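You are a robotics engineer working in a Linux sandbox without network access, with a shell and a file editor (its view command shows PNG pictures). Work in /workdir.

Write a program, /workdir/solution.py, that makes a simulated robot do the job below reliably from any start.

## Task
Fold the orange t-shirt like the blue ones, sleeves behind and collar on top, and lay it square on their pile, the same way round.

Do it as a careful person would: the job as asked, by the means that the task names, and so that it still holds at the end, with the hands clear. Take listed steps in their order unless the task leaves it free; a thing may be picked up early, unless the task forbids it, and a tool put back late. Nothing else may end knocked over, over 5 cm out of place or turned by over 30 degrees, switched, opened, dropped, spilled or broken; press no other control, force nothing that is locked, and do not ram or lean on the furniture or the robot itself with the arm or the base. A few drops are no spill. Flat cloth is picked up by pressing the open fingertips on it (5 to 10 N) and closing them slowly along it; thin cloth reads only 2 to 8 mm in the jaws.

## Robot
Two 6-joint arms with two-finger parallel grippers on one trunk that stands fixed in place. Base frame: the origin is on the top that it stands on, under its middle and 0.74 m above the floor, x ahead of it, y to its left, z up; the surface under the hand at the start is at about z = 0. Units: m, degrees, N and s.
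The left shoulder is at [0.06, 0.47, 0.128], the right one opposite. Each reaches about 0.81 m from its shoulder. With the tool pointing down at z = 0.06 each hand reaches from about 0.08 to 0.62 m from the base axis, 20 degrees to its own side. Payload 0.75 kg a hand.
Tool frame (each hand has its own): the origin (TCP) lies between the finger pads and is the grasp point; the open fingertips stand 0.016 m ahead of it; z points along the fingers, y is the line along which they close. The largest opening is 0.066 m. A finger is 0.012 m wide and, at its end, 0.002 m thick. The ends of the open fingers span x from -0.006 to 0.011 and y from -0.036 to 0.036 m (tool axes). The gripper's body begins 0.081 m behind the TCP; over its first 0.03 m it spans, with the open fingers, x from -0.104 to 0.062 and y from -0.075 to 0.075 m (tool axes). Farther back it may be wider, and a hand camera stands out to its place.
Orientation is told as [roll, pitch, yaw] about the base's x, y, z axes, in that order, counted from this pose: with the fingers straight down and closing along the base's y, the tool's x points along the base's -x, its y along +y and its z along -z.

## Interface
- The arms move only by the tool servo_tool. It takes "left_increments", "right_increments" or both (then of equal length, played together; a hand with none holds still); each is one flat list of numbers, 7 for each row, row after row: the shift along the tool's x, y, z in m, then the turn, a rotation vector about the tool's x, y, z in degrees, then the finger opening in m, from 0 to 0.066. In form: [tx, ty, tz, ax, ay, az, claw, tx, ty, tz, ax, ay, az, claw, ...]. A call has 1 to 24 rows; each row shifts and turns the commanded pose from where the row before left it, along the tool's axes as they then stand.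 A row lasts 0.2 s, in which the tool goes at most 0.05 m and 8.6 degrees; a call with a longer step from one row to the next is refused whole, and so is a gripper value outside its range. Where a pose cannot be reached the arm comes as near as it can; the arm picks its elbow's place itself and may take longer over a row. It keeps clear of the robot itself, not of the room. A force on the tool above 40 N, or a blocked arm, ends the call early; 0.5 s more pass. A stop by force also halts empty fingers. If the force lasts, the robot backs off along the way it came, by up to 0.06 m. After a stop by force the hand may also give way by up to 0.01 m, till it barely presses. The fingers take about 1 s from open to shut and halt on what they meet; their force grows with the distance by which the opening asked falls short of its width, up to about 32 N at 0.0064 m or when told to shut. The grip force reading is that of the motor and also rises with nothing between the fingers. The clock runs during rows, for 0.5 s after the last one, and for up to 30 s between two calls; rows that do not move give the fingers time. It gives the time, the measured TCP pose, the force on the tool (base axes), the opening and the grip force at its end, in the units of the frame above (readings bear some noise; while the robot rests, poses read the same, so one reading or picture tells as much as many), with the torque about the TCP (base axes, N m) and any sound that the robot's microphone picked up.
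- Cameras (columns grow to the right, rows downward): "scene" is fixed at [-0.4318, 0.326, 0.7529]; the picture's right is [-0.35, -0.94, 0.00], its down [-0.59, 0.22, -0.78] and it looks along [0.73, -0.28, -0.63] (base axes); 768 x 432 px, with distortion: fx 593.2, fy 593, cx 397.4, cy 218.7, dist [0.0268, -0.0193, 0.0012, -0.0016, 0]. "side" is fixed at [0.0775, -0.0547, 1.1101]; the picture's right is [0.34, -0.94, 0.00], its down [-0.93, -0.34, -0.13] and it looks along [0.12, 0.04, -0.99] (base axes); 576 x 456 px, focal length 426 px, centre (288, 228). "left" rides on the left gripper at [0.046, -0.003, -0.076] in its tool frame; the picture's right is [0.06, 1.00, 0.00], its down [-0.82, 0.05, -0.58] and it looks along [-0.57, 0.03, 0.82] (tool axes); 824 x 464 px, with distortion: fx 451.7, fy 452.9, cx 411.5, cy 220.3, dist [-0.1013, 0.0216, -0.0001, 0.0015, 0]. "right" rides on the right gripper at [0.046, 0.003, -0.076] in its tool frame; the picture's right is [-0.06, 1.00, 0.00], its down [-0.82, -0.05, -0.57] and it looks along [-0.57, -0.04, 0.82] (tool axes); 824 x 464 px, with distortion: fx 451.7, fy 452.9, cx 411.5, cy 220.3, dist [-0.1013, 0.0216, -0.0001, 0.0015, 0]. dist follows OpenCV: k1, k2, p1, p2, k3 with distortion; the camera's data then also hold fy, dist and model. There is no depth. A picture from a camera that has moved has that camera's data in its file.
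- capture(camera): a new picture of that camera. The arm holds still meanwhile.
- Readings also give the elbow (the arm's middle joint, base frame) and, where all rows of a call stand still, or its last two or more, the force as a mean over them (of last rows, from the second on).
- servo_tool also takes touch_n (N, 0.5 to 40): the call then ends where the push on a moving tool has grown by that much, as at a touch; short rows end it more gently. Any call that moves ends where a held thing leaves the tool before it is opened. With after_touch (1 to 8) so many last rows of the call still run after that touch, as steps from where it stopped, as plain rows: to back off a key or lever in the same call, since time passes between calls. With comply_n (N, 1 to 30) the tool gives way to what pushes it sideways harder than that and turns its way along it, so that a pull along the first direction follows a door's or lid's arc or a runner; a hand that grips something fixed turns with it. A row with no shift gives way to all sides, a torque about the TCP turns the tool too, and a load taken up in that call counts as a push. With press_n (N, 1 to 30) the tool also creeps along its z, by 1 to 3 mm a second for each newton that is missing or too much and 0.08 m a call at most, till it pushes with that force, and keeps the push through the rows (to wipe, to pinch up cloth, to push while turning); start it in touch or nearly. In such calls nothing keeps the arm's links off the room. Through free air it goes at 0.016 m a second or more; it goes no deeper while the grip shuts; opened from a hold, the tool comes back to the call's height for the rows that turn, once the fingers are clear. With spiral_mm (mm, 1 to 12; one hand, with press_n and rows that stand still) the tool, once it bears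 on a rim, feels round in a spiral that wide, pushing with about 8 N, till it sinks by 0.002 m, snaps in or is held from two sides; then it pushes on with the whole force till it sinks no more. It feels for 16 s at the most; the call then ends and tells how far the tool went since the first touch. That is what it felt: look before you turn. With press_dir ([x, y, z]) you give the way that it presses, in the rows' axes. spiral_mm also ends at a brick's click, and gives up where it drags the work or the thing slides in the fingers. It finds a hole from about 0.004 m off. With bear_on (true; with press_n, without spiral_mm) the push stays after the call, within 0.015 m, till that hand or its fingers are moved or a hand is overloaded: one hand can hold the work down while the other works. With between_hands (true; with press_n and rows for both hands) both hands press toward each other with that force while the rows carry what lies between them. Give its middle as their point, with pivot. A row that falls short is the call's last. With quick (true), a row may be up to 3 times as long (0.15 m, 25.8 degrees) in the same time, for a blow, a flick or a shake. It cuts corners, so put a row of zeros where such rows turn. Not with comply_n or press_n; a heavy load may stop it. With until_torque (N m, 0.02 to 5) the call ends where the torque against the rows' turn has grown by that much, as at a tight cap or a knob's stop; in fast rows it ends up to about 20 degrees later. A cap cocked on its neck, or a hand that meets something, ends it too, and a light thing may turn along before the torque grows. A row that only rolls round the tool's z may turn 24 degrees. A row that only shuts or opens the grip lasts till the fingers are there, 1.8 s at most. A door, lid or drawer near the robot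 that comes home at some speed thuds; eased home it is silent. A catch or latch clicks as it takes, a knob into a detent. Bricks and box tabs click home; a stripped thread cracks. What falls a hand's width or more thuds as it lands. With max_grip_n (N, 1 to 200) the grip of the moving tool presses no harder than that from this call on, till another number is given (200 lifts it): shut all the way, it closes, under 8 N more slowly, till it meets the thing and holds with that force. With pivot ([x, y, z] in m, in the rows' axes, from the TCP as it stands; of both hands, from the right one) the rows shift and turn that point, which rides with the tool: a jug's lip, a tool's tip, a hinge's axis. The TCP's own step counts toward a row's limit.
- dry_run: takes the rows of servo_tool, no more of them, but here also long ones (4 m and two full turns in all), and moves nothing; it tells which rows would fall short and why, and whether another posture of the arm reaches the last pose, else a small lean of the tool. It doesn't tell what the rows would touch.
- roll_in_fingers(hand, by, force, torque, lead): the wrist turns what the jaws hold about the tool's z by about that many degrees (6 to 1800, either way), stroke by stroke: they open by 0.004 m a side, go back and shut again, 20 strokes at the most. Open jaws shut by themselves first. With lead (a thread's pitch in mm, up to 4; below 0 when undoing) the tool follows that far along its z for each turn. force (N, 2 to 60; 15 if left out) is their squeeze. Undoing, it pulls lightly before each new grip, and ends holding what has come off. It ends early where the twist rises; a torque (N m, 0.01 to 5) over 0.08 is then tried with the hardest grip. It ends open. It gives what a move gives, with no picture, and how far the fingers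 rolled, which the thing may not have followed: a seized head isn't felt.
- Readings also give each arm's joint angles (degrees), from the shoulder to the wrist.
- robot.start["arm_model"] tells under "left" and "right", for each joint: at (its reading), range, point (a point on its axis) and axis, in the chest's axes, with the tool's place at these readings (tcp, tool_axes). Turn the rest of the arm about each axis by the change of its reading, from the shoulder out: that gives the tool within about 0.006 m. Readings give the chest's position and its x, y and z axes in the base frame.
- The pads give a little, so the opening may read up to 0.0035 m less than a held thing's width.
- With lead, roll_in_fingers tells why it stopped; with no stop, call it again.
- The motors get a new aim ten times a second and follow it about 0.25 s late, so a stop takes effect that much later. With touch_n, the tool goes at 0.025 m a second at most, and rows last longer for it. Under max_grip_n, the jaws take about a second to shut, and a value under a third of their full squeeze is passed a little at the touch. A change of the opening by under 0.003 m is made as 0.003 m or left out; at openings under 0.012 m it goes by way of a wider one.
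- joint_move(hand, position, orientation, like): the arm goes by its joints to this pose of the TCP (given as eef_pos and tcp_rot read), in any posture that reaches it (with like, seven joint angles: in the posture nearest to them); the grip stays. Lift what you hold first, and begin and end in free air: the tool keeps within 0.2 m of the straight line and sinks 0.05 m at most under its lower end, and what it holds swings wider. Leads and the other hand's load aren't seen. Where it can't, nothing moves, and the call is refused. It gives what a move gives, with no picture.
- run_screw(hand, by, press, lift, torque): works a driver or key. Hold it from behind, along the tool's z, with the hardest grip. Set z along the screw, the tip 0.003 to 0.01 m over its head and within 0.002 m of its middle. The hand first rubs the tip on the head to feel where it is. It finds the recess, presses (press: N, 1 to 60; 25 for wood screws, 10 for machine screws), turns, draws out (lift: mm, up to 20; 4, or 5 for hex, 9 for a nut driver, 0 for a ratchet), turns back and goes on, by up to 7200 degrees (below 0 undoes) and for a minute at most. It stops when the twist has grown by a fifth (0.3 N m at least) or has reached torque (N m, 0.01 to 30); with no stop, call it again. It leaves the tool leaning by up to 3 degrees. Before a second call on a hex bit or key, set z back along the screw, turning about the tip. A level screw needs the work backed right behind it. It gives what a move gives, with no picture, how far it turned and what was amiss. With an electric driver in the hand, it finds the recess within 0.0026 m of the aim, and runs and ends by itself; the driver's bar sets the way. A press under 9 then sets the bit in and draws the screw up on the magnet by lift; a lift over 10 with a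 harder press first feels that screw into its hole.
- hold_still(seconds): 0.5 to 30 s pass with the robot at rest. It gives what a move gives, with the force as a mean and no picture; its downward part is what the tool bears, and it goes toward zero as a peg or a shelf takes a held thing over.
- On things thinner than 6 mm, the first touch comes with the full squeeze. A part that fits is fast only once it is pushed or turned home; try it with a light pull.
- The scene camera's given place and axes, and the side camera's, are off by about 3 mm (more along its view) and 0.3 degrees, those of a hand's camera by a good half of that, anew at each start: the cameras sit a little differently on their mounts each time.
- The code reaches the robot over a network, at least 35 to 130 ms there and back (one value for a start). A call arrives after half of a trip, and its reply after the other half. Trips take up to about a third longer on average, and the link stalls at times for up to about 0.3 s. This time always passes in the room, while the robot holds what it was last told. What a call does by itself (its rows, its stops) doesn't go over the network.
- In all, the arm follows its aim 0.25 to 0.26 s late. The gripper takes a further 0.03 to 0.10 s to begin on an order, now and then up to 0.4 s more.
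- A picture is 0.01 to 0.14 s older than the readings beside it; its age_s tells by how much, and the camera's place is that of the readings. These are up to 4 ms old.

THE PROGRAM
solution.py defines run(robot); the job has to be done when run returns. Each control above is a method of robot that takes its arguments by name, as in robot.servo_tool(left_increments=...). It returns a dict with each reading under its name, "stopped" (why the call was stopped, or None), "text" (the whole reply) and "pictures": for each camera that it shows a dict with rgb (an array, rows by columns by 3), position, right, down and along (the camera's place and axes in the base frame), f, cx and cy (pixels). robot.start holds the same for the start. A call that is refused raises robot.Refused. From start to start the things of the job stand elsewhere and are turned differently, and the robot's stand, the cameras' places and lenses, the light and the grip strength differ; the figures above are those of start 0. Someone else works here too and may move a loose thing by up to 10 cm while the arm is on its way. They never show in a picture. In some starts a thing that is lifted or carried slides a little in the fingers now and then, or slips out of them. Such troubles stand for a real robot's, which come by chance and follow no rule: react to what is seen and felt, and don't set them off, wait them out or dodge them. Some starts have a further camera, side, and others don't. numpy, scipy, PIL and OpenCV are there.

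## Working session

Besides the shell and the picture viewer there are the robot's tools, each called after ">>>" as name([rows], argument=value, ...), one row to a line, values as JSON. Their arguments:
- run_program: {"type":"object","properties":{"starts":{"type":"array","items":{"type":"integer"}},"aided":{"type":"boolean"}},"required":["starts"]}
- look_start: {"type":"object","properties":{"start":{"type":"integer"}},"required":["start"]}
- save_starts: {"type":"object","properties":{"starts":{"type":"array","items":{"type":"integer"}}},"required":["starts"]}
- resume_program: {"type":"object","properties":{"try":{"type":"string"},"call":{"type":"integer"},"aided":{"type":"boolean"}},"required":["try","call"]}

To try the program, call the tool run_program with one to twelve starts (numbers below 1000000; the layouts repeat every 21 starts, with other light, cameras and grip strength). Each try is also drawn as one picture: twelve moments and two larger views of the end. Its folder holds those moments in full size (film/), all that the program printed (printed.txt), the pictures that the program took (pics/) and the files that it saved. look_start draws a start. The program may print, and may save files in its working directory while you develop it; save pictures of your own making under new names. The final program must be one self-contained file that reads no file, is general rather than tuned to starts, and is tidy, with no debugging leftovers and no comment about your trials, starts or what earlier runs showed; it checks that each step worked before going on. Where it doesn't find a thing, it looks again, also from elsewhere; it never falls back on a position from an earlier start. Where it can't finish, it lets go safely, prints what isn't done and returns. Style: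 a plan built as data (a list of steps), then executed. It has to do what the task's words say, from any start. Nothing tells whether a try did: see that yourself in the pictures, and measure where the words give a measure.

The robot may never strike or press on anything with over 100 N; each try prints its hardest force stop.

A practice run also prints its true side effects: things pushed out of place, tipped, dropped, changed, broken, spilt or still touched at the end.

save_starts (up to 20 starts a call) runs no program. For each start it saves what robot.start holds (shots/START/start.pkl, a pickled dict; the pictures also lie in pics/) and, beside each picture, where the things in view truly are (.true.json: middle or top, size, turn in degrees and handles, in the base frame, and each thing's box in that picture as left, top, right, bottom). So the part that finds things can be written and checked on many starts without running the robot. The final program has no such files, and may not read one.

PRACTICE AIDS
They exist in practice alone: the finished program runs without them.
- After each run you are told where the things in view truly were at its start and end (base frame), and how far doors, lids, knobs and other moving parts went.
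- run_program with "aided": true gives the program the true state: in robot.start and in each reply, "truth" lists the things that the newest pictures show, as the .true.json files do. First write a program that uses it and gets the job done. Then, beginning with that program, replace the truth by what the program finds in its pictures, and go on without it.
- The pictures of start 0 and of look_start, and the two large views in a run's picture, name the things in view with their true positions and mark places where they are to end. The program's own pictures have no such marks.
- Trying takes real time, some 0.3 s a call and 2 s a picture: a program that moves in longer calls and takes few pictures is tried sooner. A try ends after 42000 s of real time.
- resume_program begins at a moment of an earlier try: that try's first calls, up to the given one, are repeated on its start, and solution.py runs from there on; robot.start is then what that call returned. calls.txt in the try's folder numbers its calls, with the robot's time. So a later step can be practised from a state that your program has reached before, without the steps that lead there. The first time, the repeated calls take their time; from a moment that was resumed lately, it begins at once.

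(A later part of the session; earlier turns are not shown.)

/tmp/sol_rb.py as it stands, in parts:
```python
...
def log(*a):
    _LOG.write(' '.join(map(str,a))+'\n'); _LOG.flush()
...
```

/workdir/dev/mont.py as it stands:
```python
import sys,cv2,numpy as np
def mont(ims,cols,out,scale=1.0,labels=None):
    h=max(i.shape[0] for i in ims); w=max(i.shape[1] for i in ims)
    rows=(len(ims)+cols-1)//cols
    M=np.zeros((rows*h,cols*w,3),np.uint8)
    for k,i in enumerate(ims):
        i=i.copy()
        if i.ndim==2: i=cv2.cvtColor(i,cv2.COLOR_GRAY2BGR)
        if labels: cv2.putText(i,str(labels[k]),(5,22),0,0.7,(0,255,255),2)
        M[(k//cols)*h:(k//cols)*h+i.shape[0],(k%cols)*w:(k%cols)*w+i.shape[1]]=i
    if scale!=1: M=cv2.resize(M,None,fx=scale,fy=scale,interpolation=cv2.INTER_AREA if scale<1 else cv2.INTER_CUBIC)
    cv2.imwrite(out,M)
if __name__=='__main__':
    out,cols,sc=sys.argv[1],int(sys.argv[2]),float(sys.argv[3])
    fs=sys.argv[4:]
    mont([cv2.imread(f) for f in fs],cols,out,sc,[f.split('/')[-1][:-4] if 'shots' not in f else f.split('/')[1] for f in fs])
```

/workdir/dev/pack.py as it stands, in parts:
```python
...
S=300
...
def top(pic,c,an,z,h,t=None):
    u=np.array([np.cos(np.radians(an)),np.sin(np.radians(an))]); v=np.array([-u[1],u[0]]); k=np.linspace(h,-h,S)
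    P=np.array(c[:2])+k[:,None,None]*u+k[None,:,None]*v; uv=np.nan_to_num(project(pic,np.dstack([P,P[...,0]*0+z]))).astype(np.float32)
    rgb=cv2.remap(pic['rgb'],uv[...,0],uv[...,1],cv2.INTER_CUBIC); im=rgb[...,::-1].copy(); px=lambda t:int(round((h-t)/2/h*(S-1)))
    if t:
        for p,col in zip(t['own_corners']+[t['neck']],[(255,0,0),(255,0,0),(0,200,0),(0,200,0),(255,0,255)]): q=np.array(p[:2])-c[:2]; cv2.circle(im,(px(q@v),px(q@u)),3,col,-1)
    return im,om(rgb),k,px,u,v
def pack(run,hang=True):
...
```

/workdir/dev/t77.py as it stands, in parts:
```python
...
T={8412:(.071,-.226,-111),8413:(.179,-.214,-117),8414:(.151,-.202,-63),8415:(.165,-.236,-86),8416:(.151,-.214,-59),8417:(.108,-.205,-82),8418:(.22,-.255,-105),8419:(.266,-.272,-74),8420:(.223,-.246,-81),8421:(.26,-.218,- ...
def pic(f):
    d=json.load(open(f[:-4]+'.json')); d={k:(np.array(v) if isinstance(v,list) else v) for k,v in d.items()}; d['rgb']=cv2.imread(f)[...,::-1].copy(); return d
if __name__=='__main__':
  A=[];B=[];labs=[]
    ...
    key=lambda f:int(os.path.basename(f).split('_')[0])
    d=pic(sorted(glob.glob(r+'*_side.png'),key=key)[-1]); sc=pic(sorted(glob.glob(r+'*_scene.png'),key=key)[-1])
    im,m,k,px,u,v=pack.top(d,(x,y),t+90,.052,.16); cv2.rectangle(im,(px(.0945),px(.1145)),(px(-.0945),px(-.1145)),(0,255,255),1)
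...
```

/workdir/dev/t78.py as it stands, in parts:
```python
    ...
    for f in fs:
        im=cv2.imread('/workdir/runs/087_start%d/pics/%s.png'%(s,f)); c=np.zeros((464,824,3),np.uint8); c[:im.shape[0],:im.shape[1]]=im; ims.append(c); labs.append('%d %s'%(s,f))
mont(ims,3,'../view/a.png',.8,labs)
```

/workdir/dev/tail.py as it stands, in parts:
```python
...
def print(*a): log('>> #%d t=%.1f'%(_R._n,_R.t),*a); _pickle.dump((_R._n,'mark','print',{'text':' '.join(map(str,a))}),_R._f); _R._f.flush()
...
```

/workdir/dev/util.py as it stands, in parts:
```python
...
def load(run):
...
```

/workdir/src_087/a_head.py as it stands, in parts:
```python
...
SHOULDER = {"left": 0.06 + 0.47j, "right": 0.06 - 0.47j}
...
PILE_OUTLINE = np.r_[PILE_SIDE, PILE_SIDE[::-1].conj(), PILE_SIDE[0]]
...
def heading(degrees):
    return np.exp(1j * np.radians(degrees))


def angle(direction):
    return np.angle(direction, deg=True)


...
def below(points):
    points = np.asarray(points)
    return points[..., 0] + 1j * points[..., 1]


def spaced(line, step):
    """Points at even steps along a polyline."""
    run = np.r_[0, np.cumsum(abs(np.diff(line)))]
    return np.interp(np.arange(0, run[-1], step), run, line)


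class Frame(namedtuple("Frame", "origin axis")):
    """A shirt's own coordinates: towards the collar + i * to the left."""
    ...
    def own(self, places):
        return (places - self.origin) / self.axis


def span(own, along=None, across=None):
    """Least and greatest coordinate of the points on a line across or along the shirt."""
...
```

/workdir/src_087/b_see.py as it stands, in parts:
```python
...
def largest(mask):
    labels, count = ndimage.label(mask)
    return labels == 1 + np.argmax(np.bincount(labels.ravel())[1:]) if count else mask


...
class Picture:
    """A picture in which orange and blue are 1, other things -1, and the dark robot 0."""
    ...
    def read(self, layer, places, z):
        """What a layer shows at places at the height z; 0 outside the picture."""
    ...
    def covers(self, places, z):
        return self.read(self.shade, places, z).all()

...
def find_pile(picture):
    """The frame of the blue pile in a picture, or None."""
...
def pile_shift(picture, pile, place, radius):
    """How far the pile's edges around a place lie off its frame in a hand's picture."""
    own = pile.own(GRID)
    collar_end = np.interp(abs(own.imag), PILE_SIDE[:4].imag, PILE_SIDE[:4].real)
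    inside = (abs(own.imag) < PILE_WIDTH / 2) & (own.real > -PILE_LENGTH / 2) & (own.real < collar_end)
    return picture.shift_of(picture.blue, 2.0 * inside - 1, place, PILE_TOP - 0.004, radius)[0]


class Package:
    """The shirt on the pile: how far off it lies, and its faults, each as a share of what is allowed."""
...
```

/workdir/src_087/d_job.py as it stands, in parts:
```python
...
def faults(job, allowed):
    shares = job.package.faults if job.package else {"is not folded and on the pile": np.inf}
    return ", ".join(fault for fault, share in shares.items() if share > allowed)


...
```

View /workdir/view/a.png

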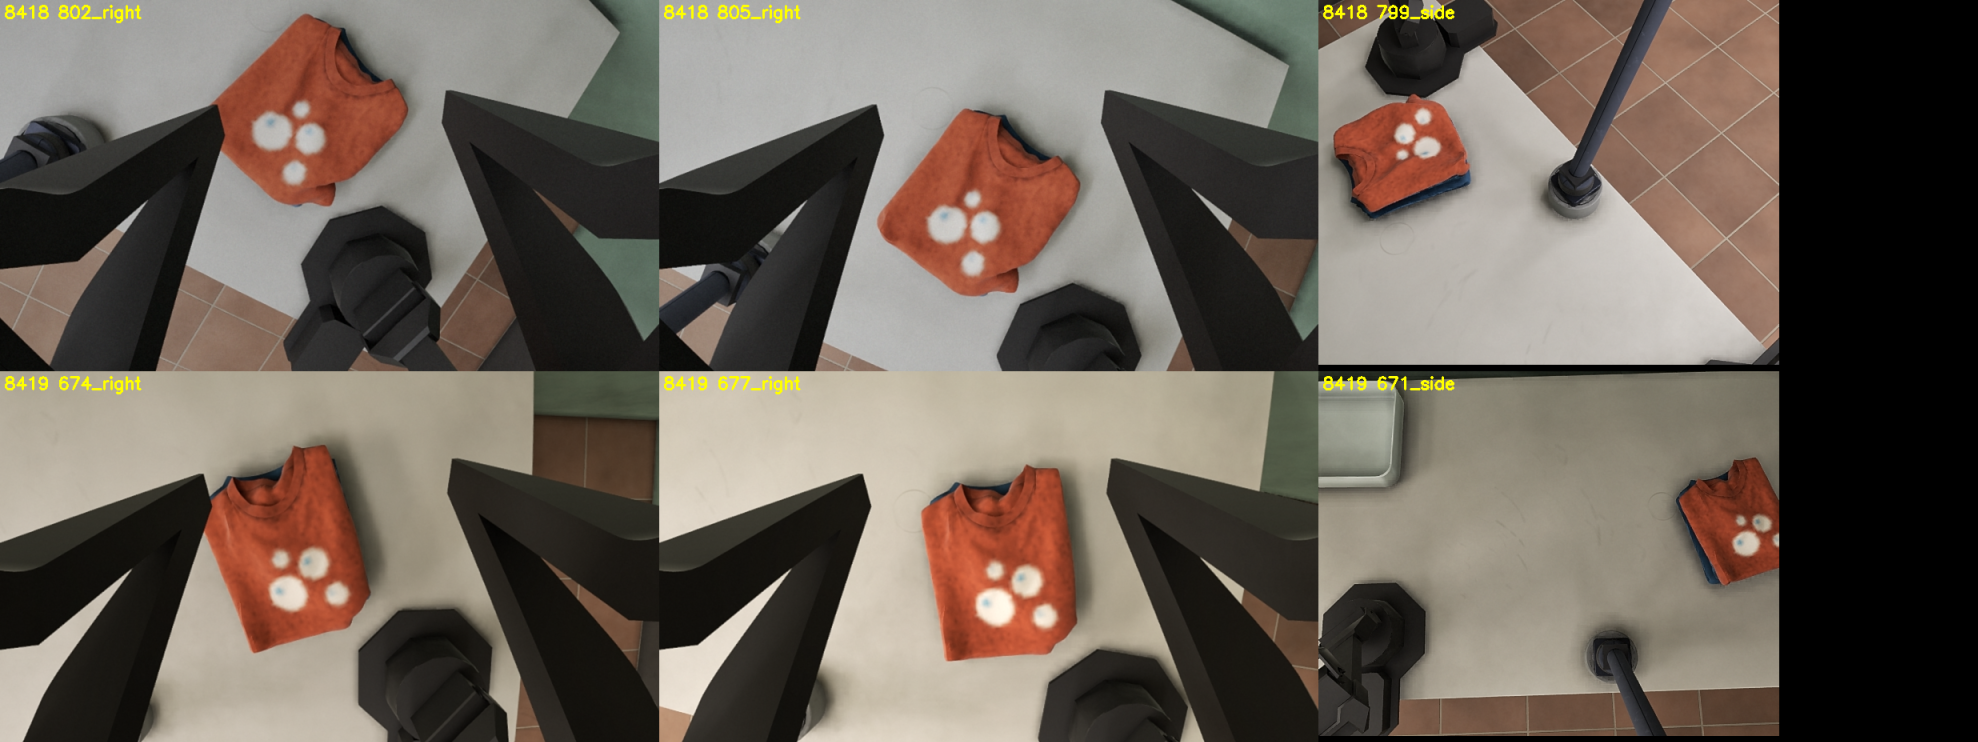

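View /workdir/runs/087_start8418/film.png

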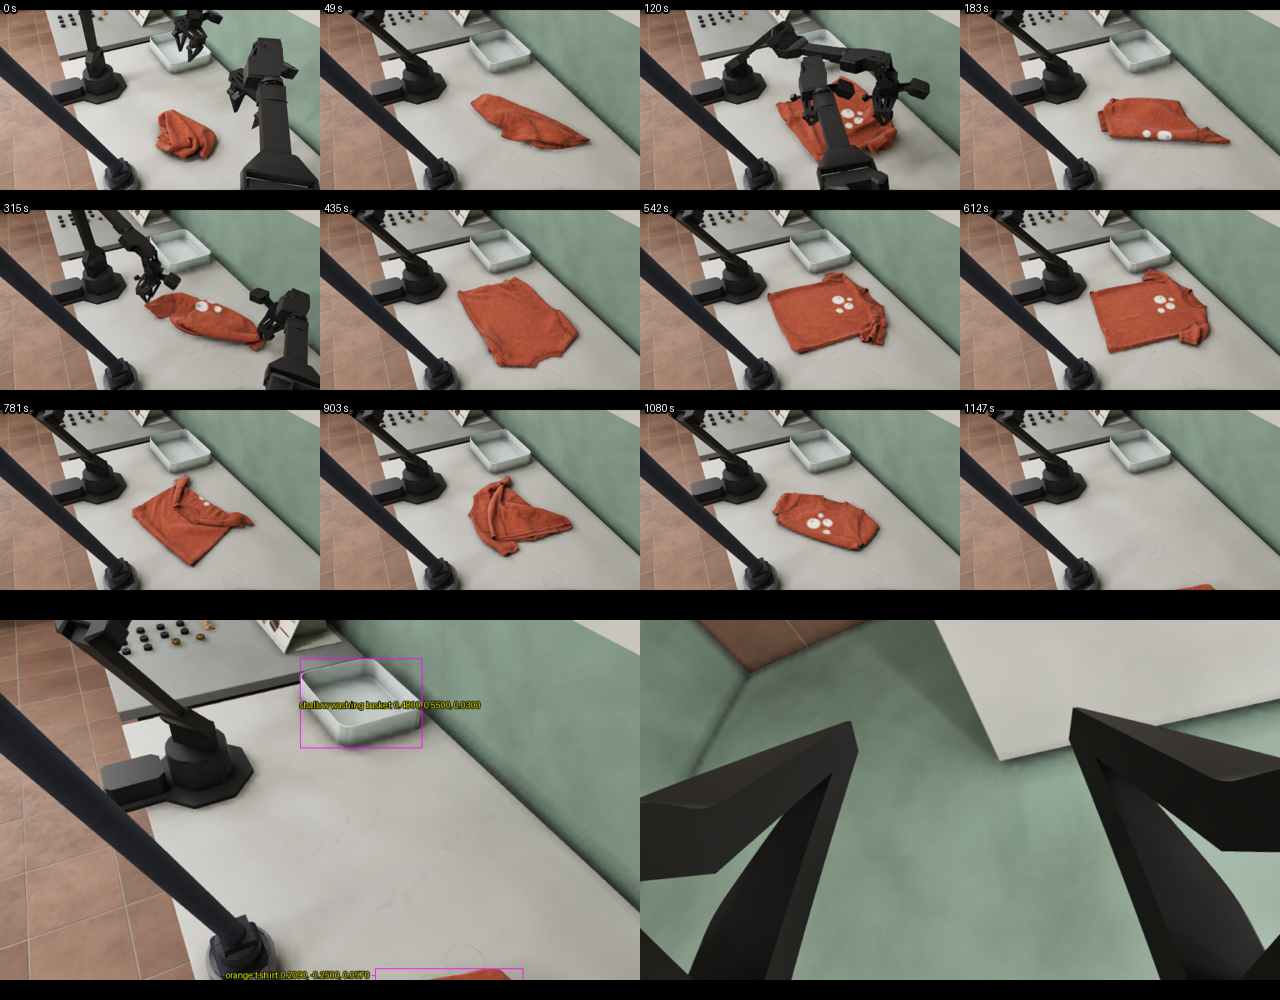

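```bash
cd /workdir/dev; grep -n "capture" ../runs/087_start8418/calls.txt | tail -12 | cut -c1-120; ls ../runs/087_start8418/pics | grep png | tail -24 | tr '\n' ' '; echo;  ls ../runs/087_start8419/pics | grep png | tail -24 | tr '\n' ' '; cat > t79.py <<'EOF'
from t77 import *
key=lambda f:int(os.path.basename(f).split('_')[0])
ims=[];labs=[]
for s in (8416,8417,8418,8419):
    fs=sorted(glob.glob('/workdir/runs/087_start%d/pics/*_right.png'%s),key=key)
    last=pic(fs[-1]); best=None
    for f in fs[-25:-1][::-1]:
        d=pic(f)
        if np.linalg.norm(d['position']-last['position'])<.015:
            p=S.find_pile(S.Picture(d))
            if p: best=(f,d,p); break
    if not best: print(s,'no reference'); continue
    f,d,p=best; P=S.Picture(last); sh=S.pile_shift(P,p,p.origin,.15); fr=S.Frame(p.origin+sh,p.axis); K=S.Package(P,fr); q=K.places
    print(s,os.path.basename(f),np.round(sh*1e3),'along',np.round([q.real.min()*1e3+114.5,q.real.max()*1e3-114.5]),'across',np.round([q.imag.min()*1e3+94.5,q.imag.max()*1e3-94.5]),'collar',round(K.collar*1e3),' '.join('%s %.2f'%(k.split()[-1][:6],v) for k,v in K.faults.items()))
    for dd,ff,z in ((d,p,.04),(last,fr,.054)):
        im,m,k,px,u,v=pack.top(dd,(ff.origin.real,ff.origin.imag),S.angle(ff.axis),z,.16); cv2.rectangle(im,(px(.0945),px(.1145)),(px(-.0945),px(-.1145)),(0,255,255),1); ims.append(im); labs.append(str(s))
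mont(ims,4,'../view/a.png',1,labs)
EOF
python3 t79.py
```

```text
729:729 1080.1 s capture
730:730 1080.2 s capture
732:732 1082.7 s capture
735:735 1088.3 s capture
737:737 1090.1 s capture
740:740 1097.5 s capture
746:746 1105.8 s capture
747:747 1105.9 s capture
759:759 1131.5 s capture
760:760 1131.6 s capture
762:762 1135.9 s capture
765:765 1143.5 s capture
720_side.png 721_scene.png 723_left.png 725_left.png 731_left.png 732_right.png 745_side.png 746_scene.png 748_left.png 750_left.png 756_left.png 757_right.png 769_side.png 770_scene.png 772_left.png 775_right.png 777_right.png 780_right.png 786_left.png 787_right.png 799_side.png 800_scene.png 802_right.png 805_right.png 
578_right.png 589_side.png 590_scene.png 595_left.png 596_right.png 607_side.png 608_scene.png 613_left.png 614_right.png 626_side.png 627_scene.png 632_left.png 633_right.png 644_side.png 645_scene.png 647_right.png 649_right.png 652_right.png 658_left.png 659_right.png 671_side.png 672_scene.png 674_right.png 677_right.png 8416 no reference
8417 no reference
8418 780_right.png (-6+8j) along [-1. -4.] across [-11.   4.] collar 4 pile's 0.52 size 0.63 out 0.65 square 0.69 middle 0.17 print -0.84 smooth 0.55 pile 0.00
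8419 652_right.png (-4+0j) along [-7.  8.] across [9. 8.] collar -4 pile's 0.48 size 0.63 out 0.65 square 0.68 middle 0.17 print -0.98 smooth 0.68 pile 0.00
```

View /workdir/view/a.png

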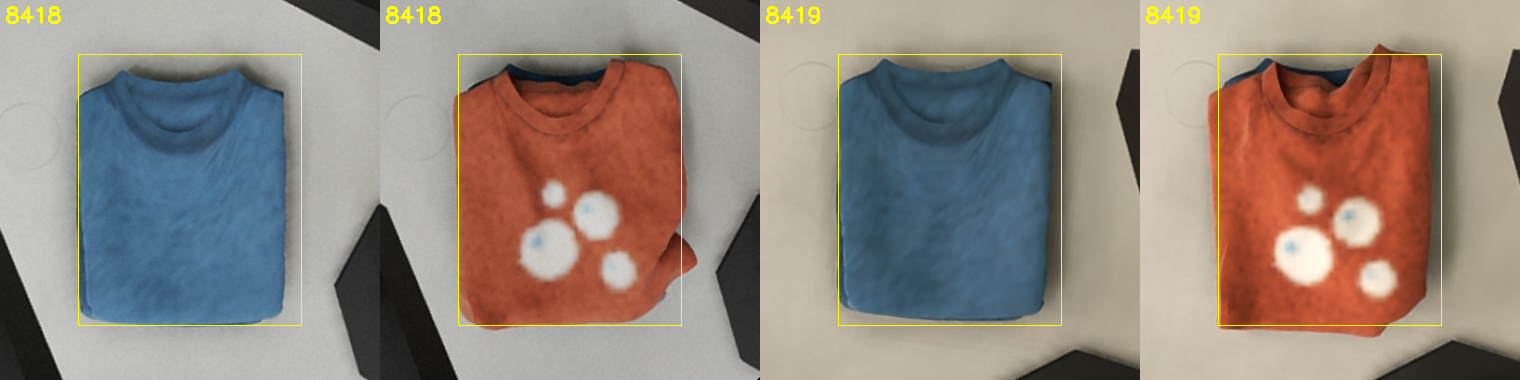

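```bash
cd /workdir/dev; sed -n '/def view/,/def pinch/p' ../src/c_arms.py | head -70; cat > t80.py <<'EOF'
from t77 import *
key=lambda f:int(os.path.basename(f).split('_')[0])
steps=np.arange(-.2,.2,.001); own=steps[:,None]+1j*steps
def size(d,fr,z=.04):
    P=S.Picture(d); b=S.largest(P.read(P.blue,fr(own),z)>0); q=own[b]
    ends=np.median([S.span(q,across=a) for a in(-.06,-.045,.045,.06)],0); sides=np.median([S.span(q,along=a) for a in(-.08,-.04,0,.04)],0)
    cam=fr.own(S.below(d['position']))/(d['position'][2]-z)
    return 'ends %s sides %s L %.0f W %.0f box %.0f %.0f slant %.2f %.2f h %.2f'%(np.round(ends*1e3),np.round(sides*1e3),np.ptp(ends)*1e3,np.ptp(sides)*1e3,np.ptp(q.real)*1e3,np.ptp(q.imag)*1e3,cam.real,cam.imag,d['position'][2])
if __name__=='__main__':
  for s,(x,y,t) in T.items():
    r='/workdir/runs/087_start%d/pics/'%s
    d=pic(sorted(glob.glob(r+'*_side.png'),key=key)[1]); fr=S.Frame(x+1j*y,S.heading(t+90)); f=S.find_pile(S.Picture(d))
    print(s,size(d,fr),'fit',np.round(fr.own(f.origin)*1e3),round(S.angle(f.axis/fr.axis),1))
  for s,f in((8418,'780_right'),(8419,'652_right')):
    d=pic('/workdir/runs/087_start%d/pics/%s.png'%(s,f)); print(s,'hand',size(d,S.find_pile(S.Picture(d))))
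EOF
python3 t80.py
```

```text
    def view(self, place, height=0.52):
        """A picture from above a place, by the camera of the nearer hand."""
        hand, other = sorted(HANDS, key=lambda hand: abs(place - SHOULDER[hand]))
        out = place - SHOULDER[hand]
        reach = np.clip(abs(out), 0.3, 0.45) if height > CLOSE_UP else max(abs(out), 0.19)
        tilt = np.degrees(np.arctan2(abs(out) - reach, height))
        pose = np.r_[raised(SHOULDER[hand] + reach * unit(out), height), CAMERA_DOWN + [tilt, 0, 0], WIDE_OPEN]
        self.park([other])
        self.move({hand: [shifted(pose, tool_axes(hand, pose).apply(CAMERA_TO_TIP))]}, rest=2, quick=True)
        return self.picture(hand)

    def approach(self, grips, pile):
        """Ways to just above the pinches that keep clear of the robot and of each other, or None."""
        ways, taken = {}, np.array([[9.0, 9, 9]])
        for hand, grip in grips.items():
            refused = []
            for pose in grip_poses(hand, grip, pile):
                points = hull(hand, pose)
                crowded = grip.pitch is None and cdist(points, taken).min() < 0.03
                if crowded or any(abs(pose - other).max() < 20 for other in refused):
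                    continue
                ways[hand] = [shifted(pose, [0, 0, z]) for z in (0.13, 0.03, 0)]
                if self.can_move(ways):
                    taken = points
                    break
                refused.append(ways.pop(hand)[-1])
                if len(refused) > 7:
                    break
            if hand not in ways:
                return None
        return ways

    def pinch(self, shirt, choices, pile):
8412 ends [-117.  103.] sides [-84.  94.] L 221 W 178 box 227 182 slant -0.20 0.05 h 1.07 fit (-2+8j) -2.8
8413 ends [-113.  108.] sides [-86.  92.] L 221 W 178 box 226 183 slant -0.10 0.05 h 1.14 fit (-1-2j) 0.2
8414 ends [-113.  105.] sides [-89.  92.] L 218 W 182 box 226 185 slant -0.12 0.18 h 1.12 fit (-3-5j) 0.7
8415 ends [-116.  106.] sides [-86.  93.] L 222 W 179 box 227 183 slant -0.28 0.08 h 1.08 fit (-3-2j) 0.4
8416 ends [-113.  103.] sides [-89.  95.] L 216 W 184 box 224 187 slant -0.04 0.29 h 1.48 fit (-3-7j) 0.0
8417 ends [-113.  106.] sides [-85.  92.] L 219 W 178 box 225 182 slant -0.13 0.03 h 1.08 fit (-1-3j) -0.2
8418 ends [-112.  106.] sides [-86. 104.] L 219 W 190 box 223 196 slant -0.09 0.66 h 0.86 fit 6j -0.6
8419 ends [-113.  107.] sides [-80. 104.] L 220 W 184 box 226 191 slant -0.15 0.49 h 0.96 fit (-2+3j) 3.4
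8420 ends [-113.  105.] sides [-88.  96.] L 218 W 184 box 224 186 slant -0.11 0.35 h 0.92 fit (-1+5j) -0.8
8421 ends [-117.  106.] sides [-82. 100.] L 223 W 182 box 230 186 slant -0.26 0.24 h 1.09 fit (1+11j) -2.0
8418 hand ends [-111.   98.] sides [-79.  94.] L 209 W 174 box 217 176 slant 0.04 0.06 h 0.52
8419 hand ends [-106.  108.] sides [-82.  94.] L 214 W 177 box 220 181 slant 0.01 0.06 h 0.52
```

```bash
cd /workdir/dev; ls ../shots | tr '\n' ' '; ls ../shots/0 ../shots/0/pics 2>/dev/null | head -20; cat piles.py | head -30; grep -n "PILE_OUTLINE\|PILE_SIDE\|FAR_CORNERS\|PILE_WIDTH\|PILE_LENGTH" ../src/*.py | cut -c1-170
```

```text
0 1 10 1003 101 11 12 12345 123456 13 14 15 16 17 18 19 2 20 21 22 23 250007 2504 257 3 333333 388 4 42 480011 5 50001 500500 6 6302 6304 6305 6312 6318 6319 6320 654321 7 700019 7777 8 812345 8400 8402 8403 8404 8405 8407 8408 9 900001 950950 99990 999999 ../shots/0:
pics
start.pkl

../shots/0/pics:
000_left.json
000_left.png
000_left.true.json
000_right.json
000_right.png
000_right.true.json
000_scene.json
000_scene.png
000_scene.true.json
000_side.json
000_side.png
000_side.true.json
import json,glob,numpy as np
np.set_printoptions(precision=3,suppress=True,linewidth=200)
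rows=[]
for d in sorted(glob.glob('shots/*'),key=lambda s:(int(s.split('/')[1])%21,int(s.split('/')[1]))):
    T={}
    for f in glob.glob(d+'/pics/*.true.json'):
        for o in json.load(open(f))['things']:
            k=o['name']+('T' if 'blue' in o['name'] and o['centre'][2]>.02 else ''); T[k]=o
    p=T['folded blue t-shirtT']; c=np.array(p['centre'][:2]); a=np.radians(p['yaw']+90); u=np.array([np.cos(a),np.sin(a)]); v=np.array([-u[1],u[0]])
    FL=c+.105*u+.07*v; NL=c-.115*u+.07*v; NR=c-.115*u-.07*v
    b=T.get('shallow washing basket',{}).get('centre',[0,0,0])
    n=int(d.split('/')[1])
    print('%7d %2d'%(n,n%21),c,round(np.degrees(a)),p['size'],'FL',FL,'r=%.2f'%np.hypot(*(FL-[.06,.47])),'NL',NL,'r=%.2f'%np.hypot(*(NL-[.06,.47])),'rNR=%.2f'%np.hypot(*(NR-[.06,-.47])),'heap',T['orange t-shirt']['centre'][:2],'basket',b[:2])
../src/a_head.py:47:PILE_LENGTH, PILE_WIDTH, PILE_TOP = 0.229, 0.189, 0.042
../src/a_head.py:48:PILE_SIDE = np.array([0.102, 0.105 + 0.028j, 0.1145 + 0.052j, 0.092 + 0.0945j,
../src/a_head.py:50:PILE_OUTLINE = np.r_[PILE_SIDE, PILE_SIDE[::-1].conj(), PILE_SIDE[0]]
../src/a_head.py:51:FAR_CORNERS = np.array([PILE_SIDE[3].conj(), PILE_SIDE[3]])
../src/a_head.py:120:    return np.maximum(abs(own.real) - PILE_LENGTH / 2, abs(own.imag) - PILE_WIDTH / 2)
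../src/b_see.py:179:    own = spaced(PILE_OUTLINE, 0.008)
../src/b_see.py:216:    collar_end = np.interp(abs(own.imag), PILE_SIDE[:4].imag, PILE_SIDE[:4].real)
../src/b_see.py:217:    inside = (abs(own.imag) < PILE_WIDTH / 2) & (own.real > -PILE_LENGTH / 2) & (own.real < collar_end)
../src/b_see.py:234:        size = np.array([PILE_LENGTH, PILE_WIDTH])
../src/b_see.py:245:        self.too_wide = np.ptp(sides) - PILE_WIDTH
../src/b_see.py:250:            "is not square": abs(PILE_OUTLINE[:, None] - places).min(1).max() / 0.036,
../src/d_job.py:59:                self.pile_from_above = name == "side" and picture.covers(pile(1.25 * PILE_OUTLINE), PACKAGE_TOP)
../src/d_job.py:79:            corners = self.pile(FAR_CORNERS)
../src/d_job.py:83:            self.pile = Frame((left + right) / 2 - FAR_CORNERS.mean() * axis, axis)
../src/d_job.py:84:            if max(map(abs, shifts)) < 0.022 and abs(abs(left - right) - PILE_WIDTH) < 0.02:
../src/d_job.py:239:              -0.019 < length - PILE_LENGTH < 0.024]
../src/d_job.py:314:    aside = np.clip(job.pile(PILE_OUTLINE).imag.max() + 0.06, 0, 0.06)
../src/d_job.py:350:    pile = FOLD_PLACE.own(job.pile(PILE_OUTLINE))
../src/d_job.py:360:    return {"crease": place.origin, "neck": place(PILE_LENGTH - 0.01)}
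```

```bash
cd /workdir/dev; cat > t81.py <<'EOF'
from util import *
import glob,os
sys.path.insert(0,'/workdir'); import solution as S
cases=[]
for d in sorted(glob.glob('/workdir/shots/*'),key=lambda s:int(s.split('/')[-1])%21):
    if not os.path.exists(d+'/start.pkl'): continue
    st=pickle.load(open(d+'/start.pkl','rb')); p=lo=None
    for f in glob.glob(d+'/pics/*.true.json'):
        for o in json.load(open(f))['things']:
            if 'blue' in o['name']:
                if o['centre'][2]>.02: p=o
                else: lo=o
    if p: cases.append((int(d.split('/')[-1]),st['pictures'],S.Frame(S.below(p['centre']),S.heading(p['yaw']+90)),p,lo))
if __name__=='__main__':
  print(len(cases),set(tuple(c[3]['size']) for c in cases))
  O=S.PILE_OUTLINE.copy()
  for cam in('side','scene'):
    P=[(n,S.Picture(pp[cam]),T) for n,pp,T,_,_ in cases if cam in pp]
    P=[(n,p,T) for n,p,T in P if p.covers(T(1.25*O),.054) and (p.read(p.blue,T(.8*S.spaced(O,.01)),.04)>.5).mean()>(.97 if cam=='side' else .6)]
    for sl,sw in((1,1),(.98,.96),(.98,.945),(.96,.93)):
        S.PILE_OUTLINE=O.real*sl+1j*O.imag*sw; E=[]
        for n,p,T in P:
            f=S.find_pile(p)
            if f: e=T.own(f.origin)*1e3; E.append((e.real,e.imag,S.angle(f.axis/T.axis)))
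        E=np.array(E); print(cam,sl,sw,len(E),len(P),'mean',E.mean(0),'sd',E.std(0),'max',abs(E).max(0))
EOF
time python3 t81.py
```

```text
59 {(0.189, 0.229, 0.021)}
side 1 1 47 47 mean [-3.397 -1.446  0.359] sd [3.505 4.297 0.726] max [11.006 11.977  2.413]
side 0.98 0.96 47 47 mean [-3.601  1.708  0.163] sd [2.878 2.881 0.548] max [9.682 8.747 1.781]
side 0.98 0.945 47 47 mean [-3.582  2.541 -0.105] sd [2.744 2.84  0.464] max [9.261 9.526 1.027]
side 0.96 0.93 47 47 mean [-3.12   3.064 -0.29 ] sd [2.791 2.761 0.434] max [ 9.077 10.008  1.358]
scene 1 1 41 41 mean [-5.75   5.339 -0.259] sd [8.347 7.968 2.172] max [25.581 19.122  5.098]
scene 0.98 0.96 41 41 mean [-6.839  2.986  0.573] sd [8.115 5.654 1.426] max [32.986 14.142  3.254]
scene 0.98 0.945 41 41 mean [-6.124  2.711  0.298] sd [7.739 5.468 1.114] max [32.437 12.7    3.596]
scene 0.96 0.93 41 41 mean [-6.556  2.136  0.043] sd [7.099 5.271 0.963] max [27.231 11.88   1.958]
real	0m38.810s
user	0m38.328s
sys	0m0.652s
```

```bash
cd /workdir/dev; cat > t82.py <<'EOF'
from util import *
import glob,os
sys.path.insert(0,'/workdir'); import solution as S
from t77 import pic
from scipy import ndimage
pairs=[]
for r in sorted(glob.glob('/workdir/runs/07[0-9]_start*')+glob.glob('/workdir/runs/08[0-2]_start*')):
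    if not os.path.exists(r+'/log.pkl') or 'surveyed' not in open(r+'/log.txt').read(): continue
    try: L=load(r)
    except Exception as e: print(r,e); continue
    last=None; ref=None; laying=False
    for n,name,kw,d in L:
        if name=='capture' and 'right' in d['pictures']:
            last=d['pictures']['right']
            if laying and ref is None and last['position'][2]>.48: ref=last
        if name=='mark' and kw=='print':
            if d['text'].startswith('lay it on'): laying=True; ref=None
            else: laying=False
        if name=='mark' and kw=='look' and laying and ref is not None and 'package' in d['left_at'] and last is not ref:
            pairs.append((r[-13:]+'#%d'%n,ref,last)); laying=False
for s,a,b in((8418,780,805),(8419,652,677)):
    pairs.append((str(s),*[pic('/workdir/runs/087_start%d/pics/%d_right.png'%(s,k)) for k in(a,b)]))
pickle.dump(pairs,open('/tmp/pairs.pkl','wb')); print(len(pairs))
EOF
time python3 t82.py; cat > t83.py <<'EOF'
from util import *
sys.path.insert(0,'/workdir'); import solution as S
from scipy import ndimage
pairs=pickle.load(open('/tmp/pairs.pkl','rb'))
k=np.arange(-.3,.3,.002); own=k[:,None]+1j*k; E=[]
for l,a,b in pairs:
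    A,B=S.Picture(a),S.Picture(b); f=S.find_pile(A)
    if not f: continue
    g=[P.read(P.shade,f.origin+own,0.0).astype(np.float32) for P in(A,B)]
    m=(abs(own)>.17)&(abs(f.origin+own-S.SHOULDER['right'])>.06)
    fing=np.zeros(a['rgb'].shape[:2],np.float32); fing[5:-5,5:-5]=1; cv2.fillPoly(fing,[np.array([[0,215],[285,115],[300,170],[215,464],[0,464]]),np.array([[824,175],[540,100],[535,165],[700,464],[824,464]])],0)
    for P in(A,B): m&=ndimage.binary_erosion(P.read(fing,f.origin+own,0.)>.99,iterations=8)
    G=[ndimage.gaussian_gradient_magnitude(x,1) for x in g]
    sc=cv2.matchTemplate(G[1],(G[0]*m)[12:-12,12:-12],cv2.TM_CCORR); i,j=np.unravel_index(sc.argmax(),sc.shape); t=.002*((i-12)+1j*(j-12))
    sh=S.pile_shift(B,f,f.origin,.15); E.append((abs(t),abs(sh-t)))
    print(l,'dpos',np.round((np.array(b['position'])-a['position'])*1e3),'background',np.round(t*1e3),'pile_shift',np.round(sh*1e3))
print(np.mean(E,0),np.max(E,0))
EOF
python3 t83.py
```

```text
18
072_start2119#181 dpos [-0.  1.  0.] background 0j pile_shift (-4+6j)
072_start2120#248 dpos [ 0. -1. -1.] background 0j pile_shift (-6+2j)
073_start4210#189 dpos [-1. -0.  1.] background 0j pile_shift (-8+2j)
073_start4210#563 dpos [ 1. -1. -1.] background 0j pile_shift 0j
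073_start4210#841 dpos [ 0. -0.  2.] background 0j pile_shift -4j
080_start6302#598 dpos [0. 2. 1.] background 0j pile_shift -16j
080_start6302#714 dpos [-1.  1. -0.] background (-2+0j) pile_shift (-14-14j)
080_start6304#207 dpos [0. 2. 1.] background 0j pile_shift (-4+12j)
080_start6312#235 dpos [-0. -2. -0.] background 0j pile_shift (-4-6j)
080_start6312#365 dpos [ 2. -0.  0.] background 0j pile_shift (-2-2j)
080_start6312#799 dpos [-2.  1.  0.] background 0j pile_shift -8j
080_start6318#436 dpos [-1.  0. -1.] background 0j pile_shift (-10+10j)
080_start6319#460 dpos [-1.  1.  0.] background 0j pile_shift (-12-2j)
080_start6319#564 dpos [ 0.  1. -1.] background 0j pile_shift (-8+0j)
080_start6319#703 dpos [-1.  1. -0.] background 0j pile_shift (-6+4j)
080_start6320#187 dpos [-2.  0.  2.] background 0j pile_shift (-12-2j)
8418 dpos [-1.  1. -1.] background 0j pile_shift (-6+8j)
8419 dpos [-0. -1.  0.] background 0j pile_shift (-4+0j)
[0.    0.009] [0.002 0.018]
real	0m2.486s
user	0m2.290s
sys	0m0.374s
```

```bash
cd /workdir/dev; cat > t84.py <<'EOF'
from t81 import *
from t80 import size
import re
Tr={n%21:T for n,_,T,_,_ in cases}; E=[]
for r in sorted(glob.glob('/workdir/runs/07[0-9]_start*')+glob.glob('/workdir/runs/08[0-2]_start*')):
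    if not os.path.exists(r+'/log.txt'): continue
    for l in open(r+'/log.txt'):
        if 'surveyed' in l:
            w=l.split(); T=Tr[int(r.split('start')[-1].split('_')[0])%21]; e=T.own(complex(w[1]))*1e3; E.append((e.real,e.imag,float(w[2])-S.angle(T.axis))); print(r[-13:],np.round(E[-1]))
E=np.array(E); print(np.median(E,0),E.std(0))
pairs=pickle.load(open('/tmp/pairs.pkl','rb')); ims=[];labs=[]
for l,a,b in pairs:
    print(l,size(a,S.find_pile(S.Picture(a))))
for i in (5,6,7,11,12,15):
    l,a,b=pairs[i]; ims.append(cv2.addWeighted(a['rgb'],.5,b['rgb'],.5,0)[:,100:724,::-1].copy()); labs.append(l)
mont(ims,3,'../view/a.png',1,labs)
EOF
python3 t84.py
```

```text
072_start2119 [-7.  2. -2.]
072_start2120 [-4. -4. -0.]
073_start4203 [-3. -2.  1.]
073_start4203 [-5. -1.  0.]
073_start4210 [-9.  5.  2.]
073_start4210 [-9.  4.  2.]
073_start4210 [-7.  5.  1.]
080_start6302 [  4. -13.   3.]
080_start6302 [  6. -10.   2.]
080_start6304 [-6. -4.  0.]
080_start6312 [ 0.  5. -0.]
080_start6312 [0. 5. 0.]
080_start6312 [-1.  4.  0.]
080_start6318 [-6. -3.  1.]
080_start6319 [-6. -1. -2.]
080_start6319 [-3. -1. -2.]
080_start6319 [-5. -2. -2.]
080_start6320 [ -3. -11.   0.]
082_start6312 [-3.  4.  2.]
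[-3.745 -1.21   0.4  ] [3.874 5.55  1.5  ]
072_start2119#181 ends [-102.  110.] sides [-81.  94.] L 212 W 175 box 219 181 slant 0.01 0.06 h 0.52
072_start2120#248 ends [-111.   99.] sides [-81.  93.] L 211 W 175 box 217 178 slant 0.04 0.06 h 0.52
073_start4210#189 ends [-110.  104.] sides [-82.  94.] L 214 W 176 box 220 181 slant -0.07 0.01 h 0.52
073_start4210#563 ends [-111.  103.] sides [-82.  94.] L 214 W 177 box 220 181 slant -0.07 0.01 h 0.52
073_start4210#841 ends [-111.  104.] sides [-83.  94.] L 215 W 177 box 221 180 slant -0.07 0.01 h 0.52
080_start6302#598 ends [-112.   99.] sides [-95.  78.] L 211 W 173 box 217 176 slant 0.03 0.00 h 0.52
080_start6302#714 ends [-112.   97.] sides [-93.  79.] L 209 W 173 box 217 178 slant 0.03 0.01 h 0.52
080_start6304#207 ends [-110.  102.] sides [-82.  95.] L 213 W 177 box 218 179 slant -0.01 0.09 h 0.52
080_start6312#235 ends [-112.  100.] sides [-94.  83.] L 213 W 177 box 221 182 slant -0.08 0.08 h 0.52
080_start6312#365 ends [-112.  100.] sides [-93.  84.] L 213 W 177 box 220 182 slant -0.08 0.08 h 0.52
080_start6312#799 ends [-113.  101.] sides [-93.  83.] L 214 W 176 box 221 183 slant -0.08 0.08 h 0.52
080_start6318#436 ends [-112.   99.] sides [-81.  94.] L 211 W 175 box 217 177 slant 0.04 0.06 h 0.52
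080_start6319#460 ends [-111.   98.] sides [-81.  94.] L 209 W 175 box 216 178 slant -0.01 0.05 h 0.52
080_start6319#564 ends [-111.   99.] sides [-81.  93.] L 210 W 174 box 216 178 slant -0.01 0.05 h 0.52
080_start6319#703 ends [-111.   98.] sides [-81.  93.] L 210 W 175 box 217 178 slant -0.01 0.05 h 0.52
080_start6320#187 ends [-112.  101.] sides [-81.  94.] L 213 W 176 box 217 179 slant 0.05 0.05 h 0.52
8418 ends [-111.   98.] sides [-79.  94.] L 209 W 174 box 217 176 slant 0.04 0.06 h 0.52
8419 ends [-106.  108.] sides [-82.  94.] L 214 W 177 box 220 181 slant 0.01 0.06 h 0.52
```

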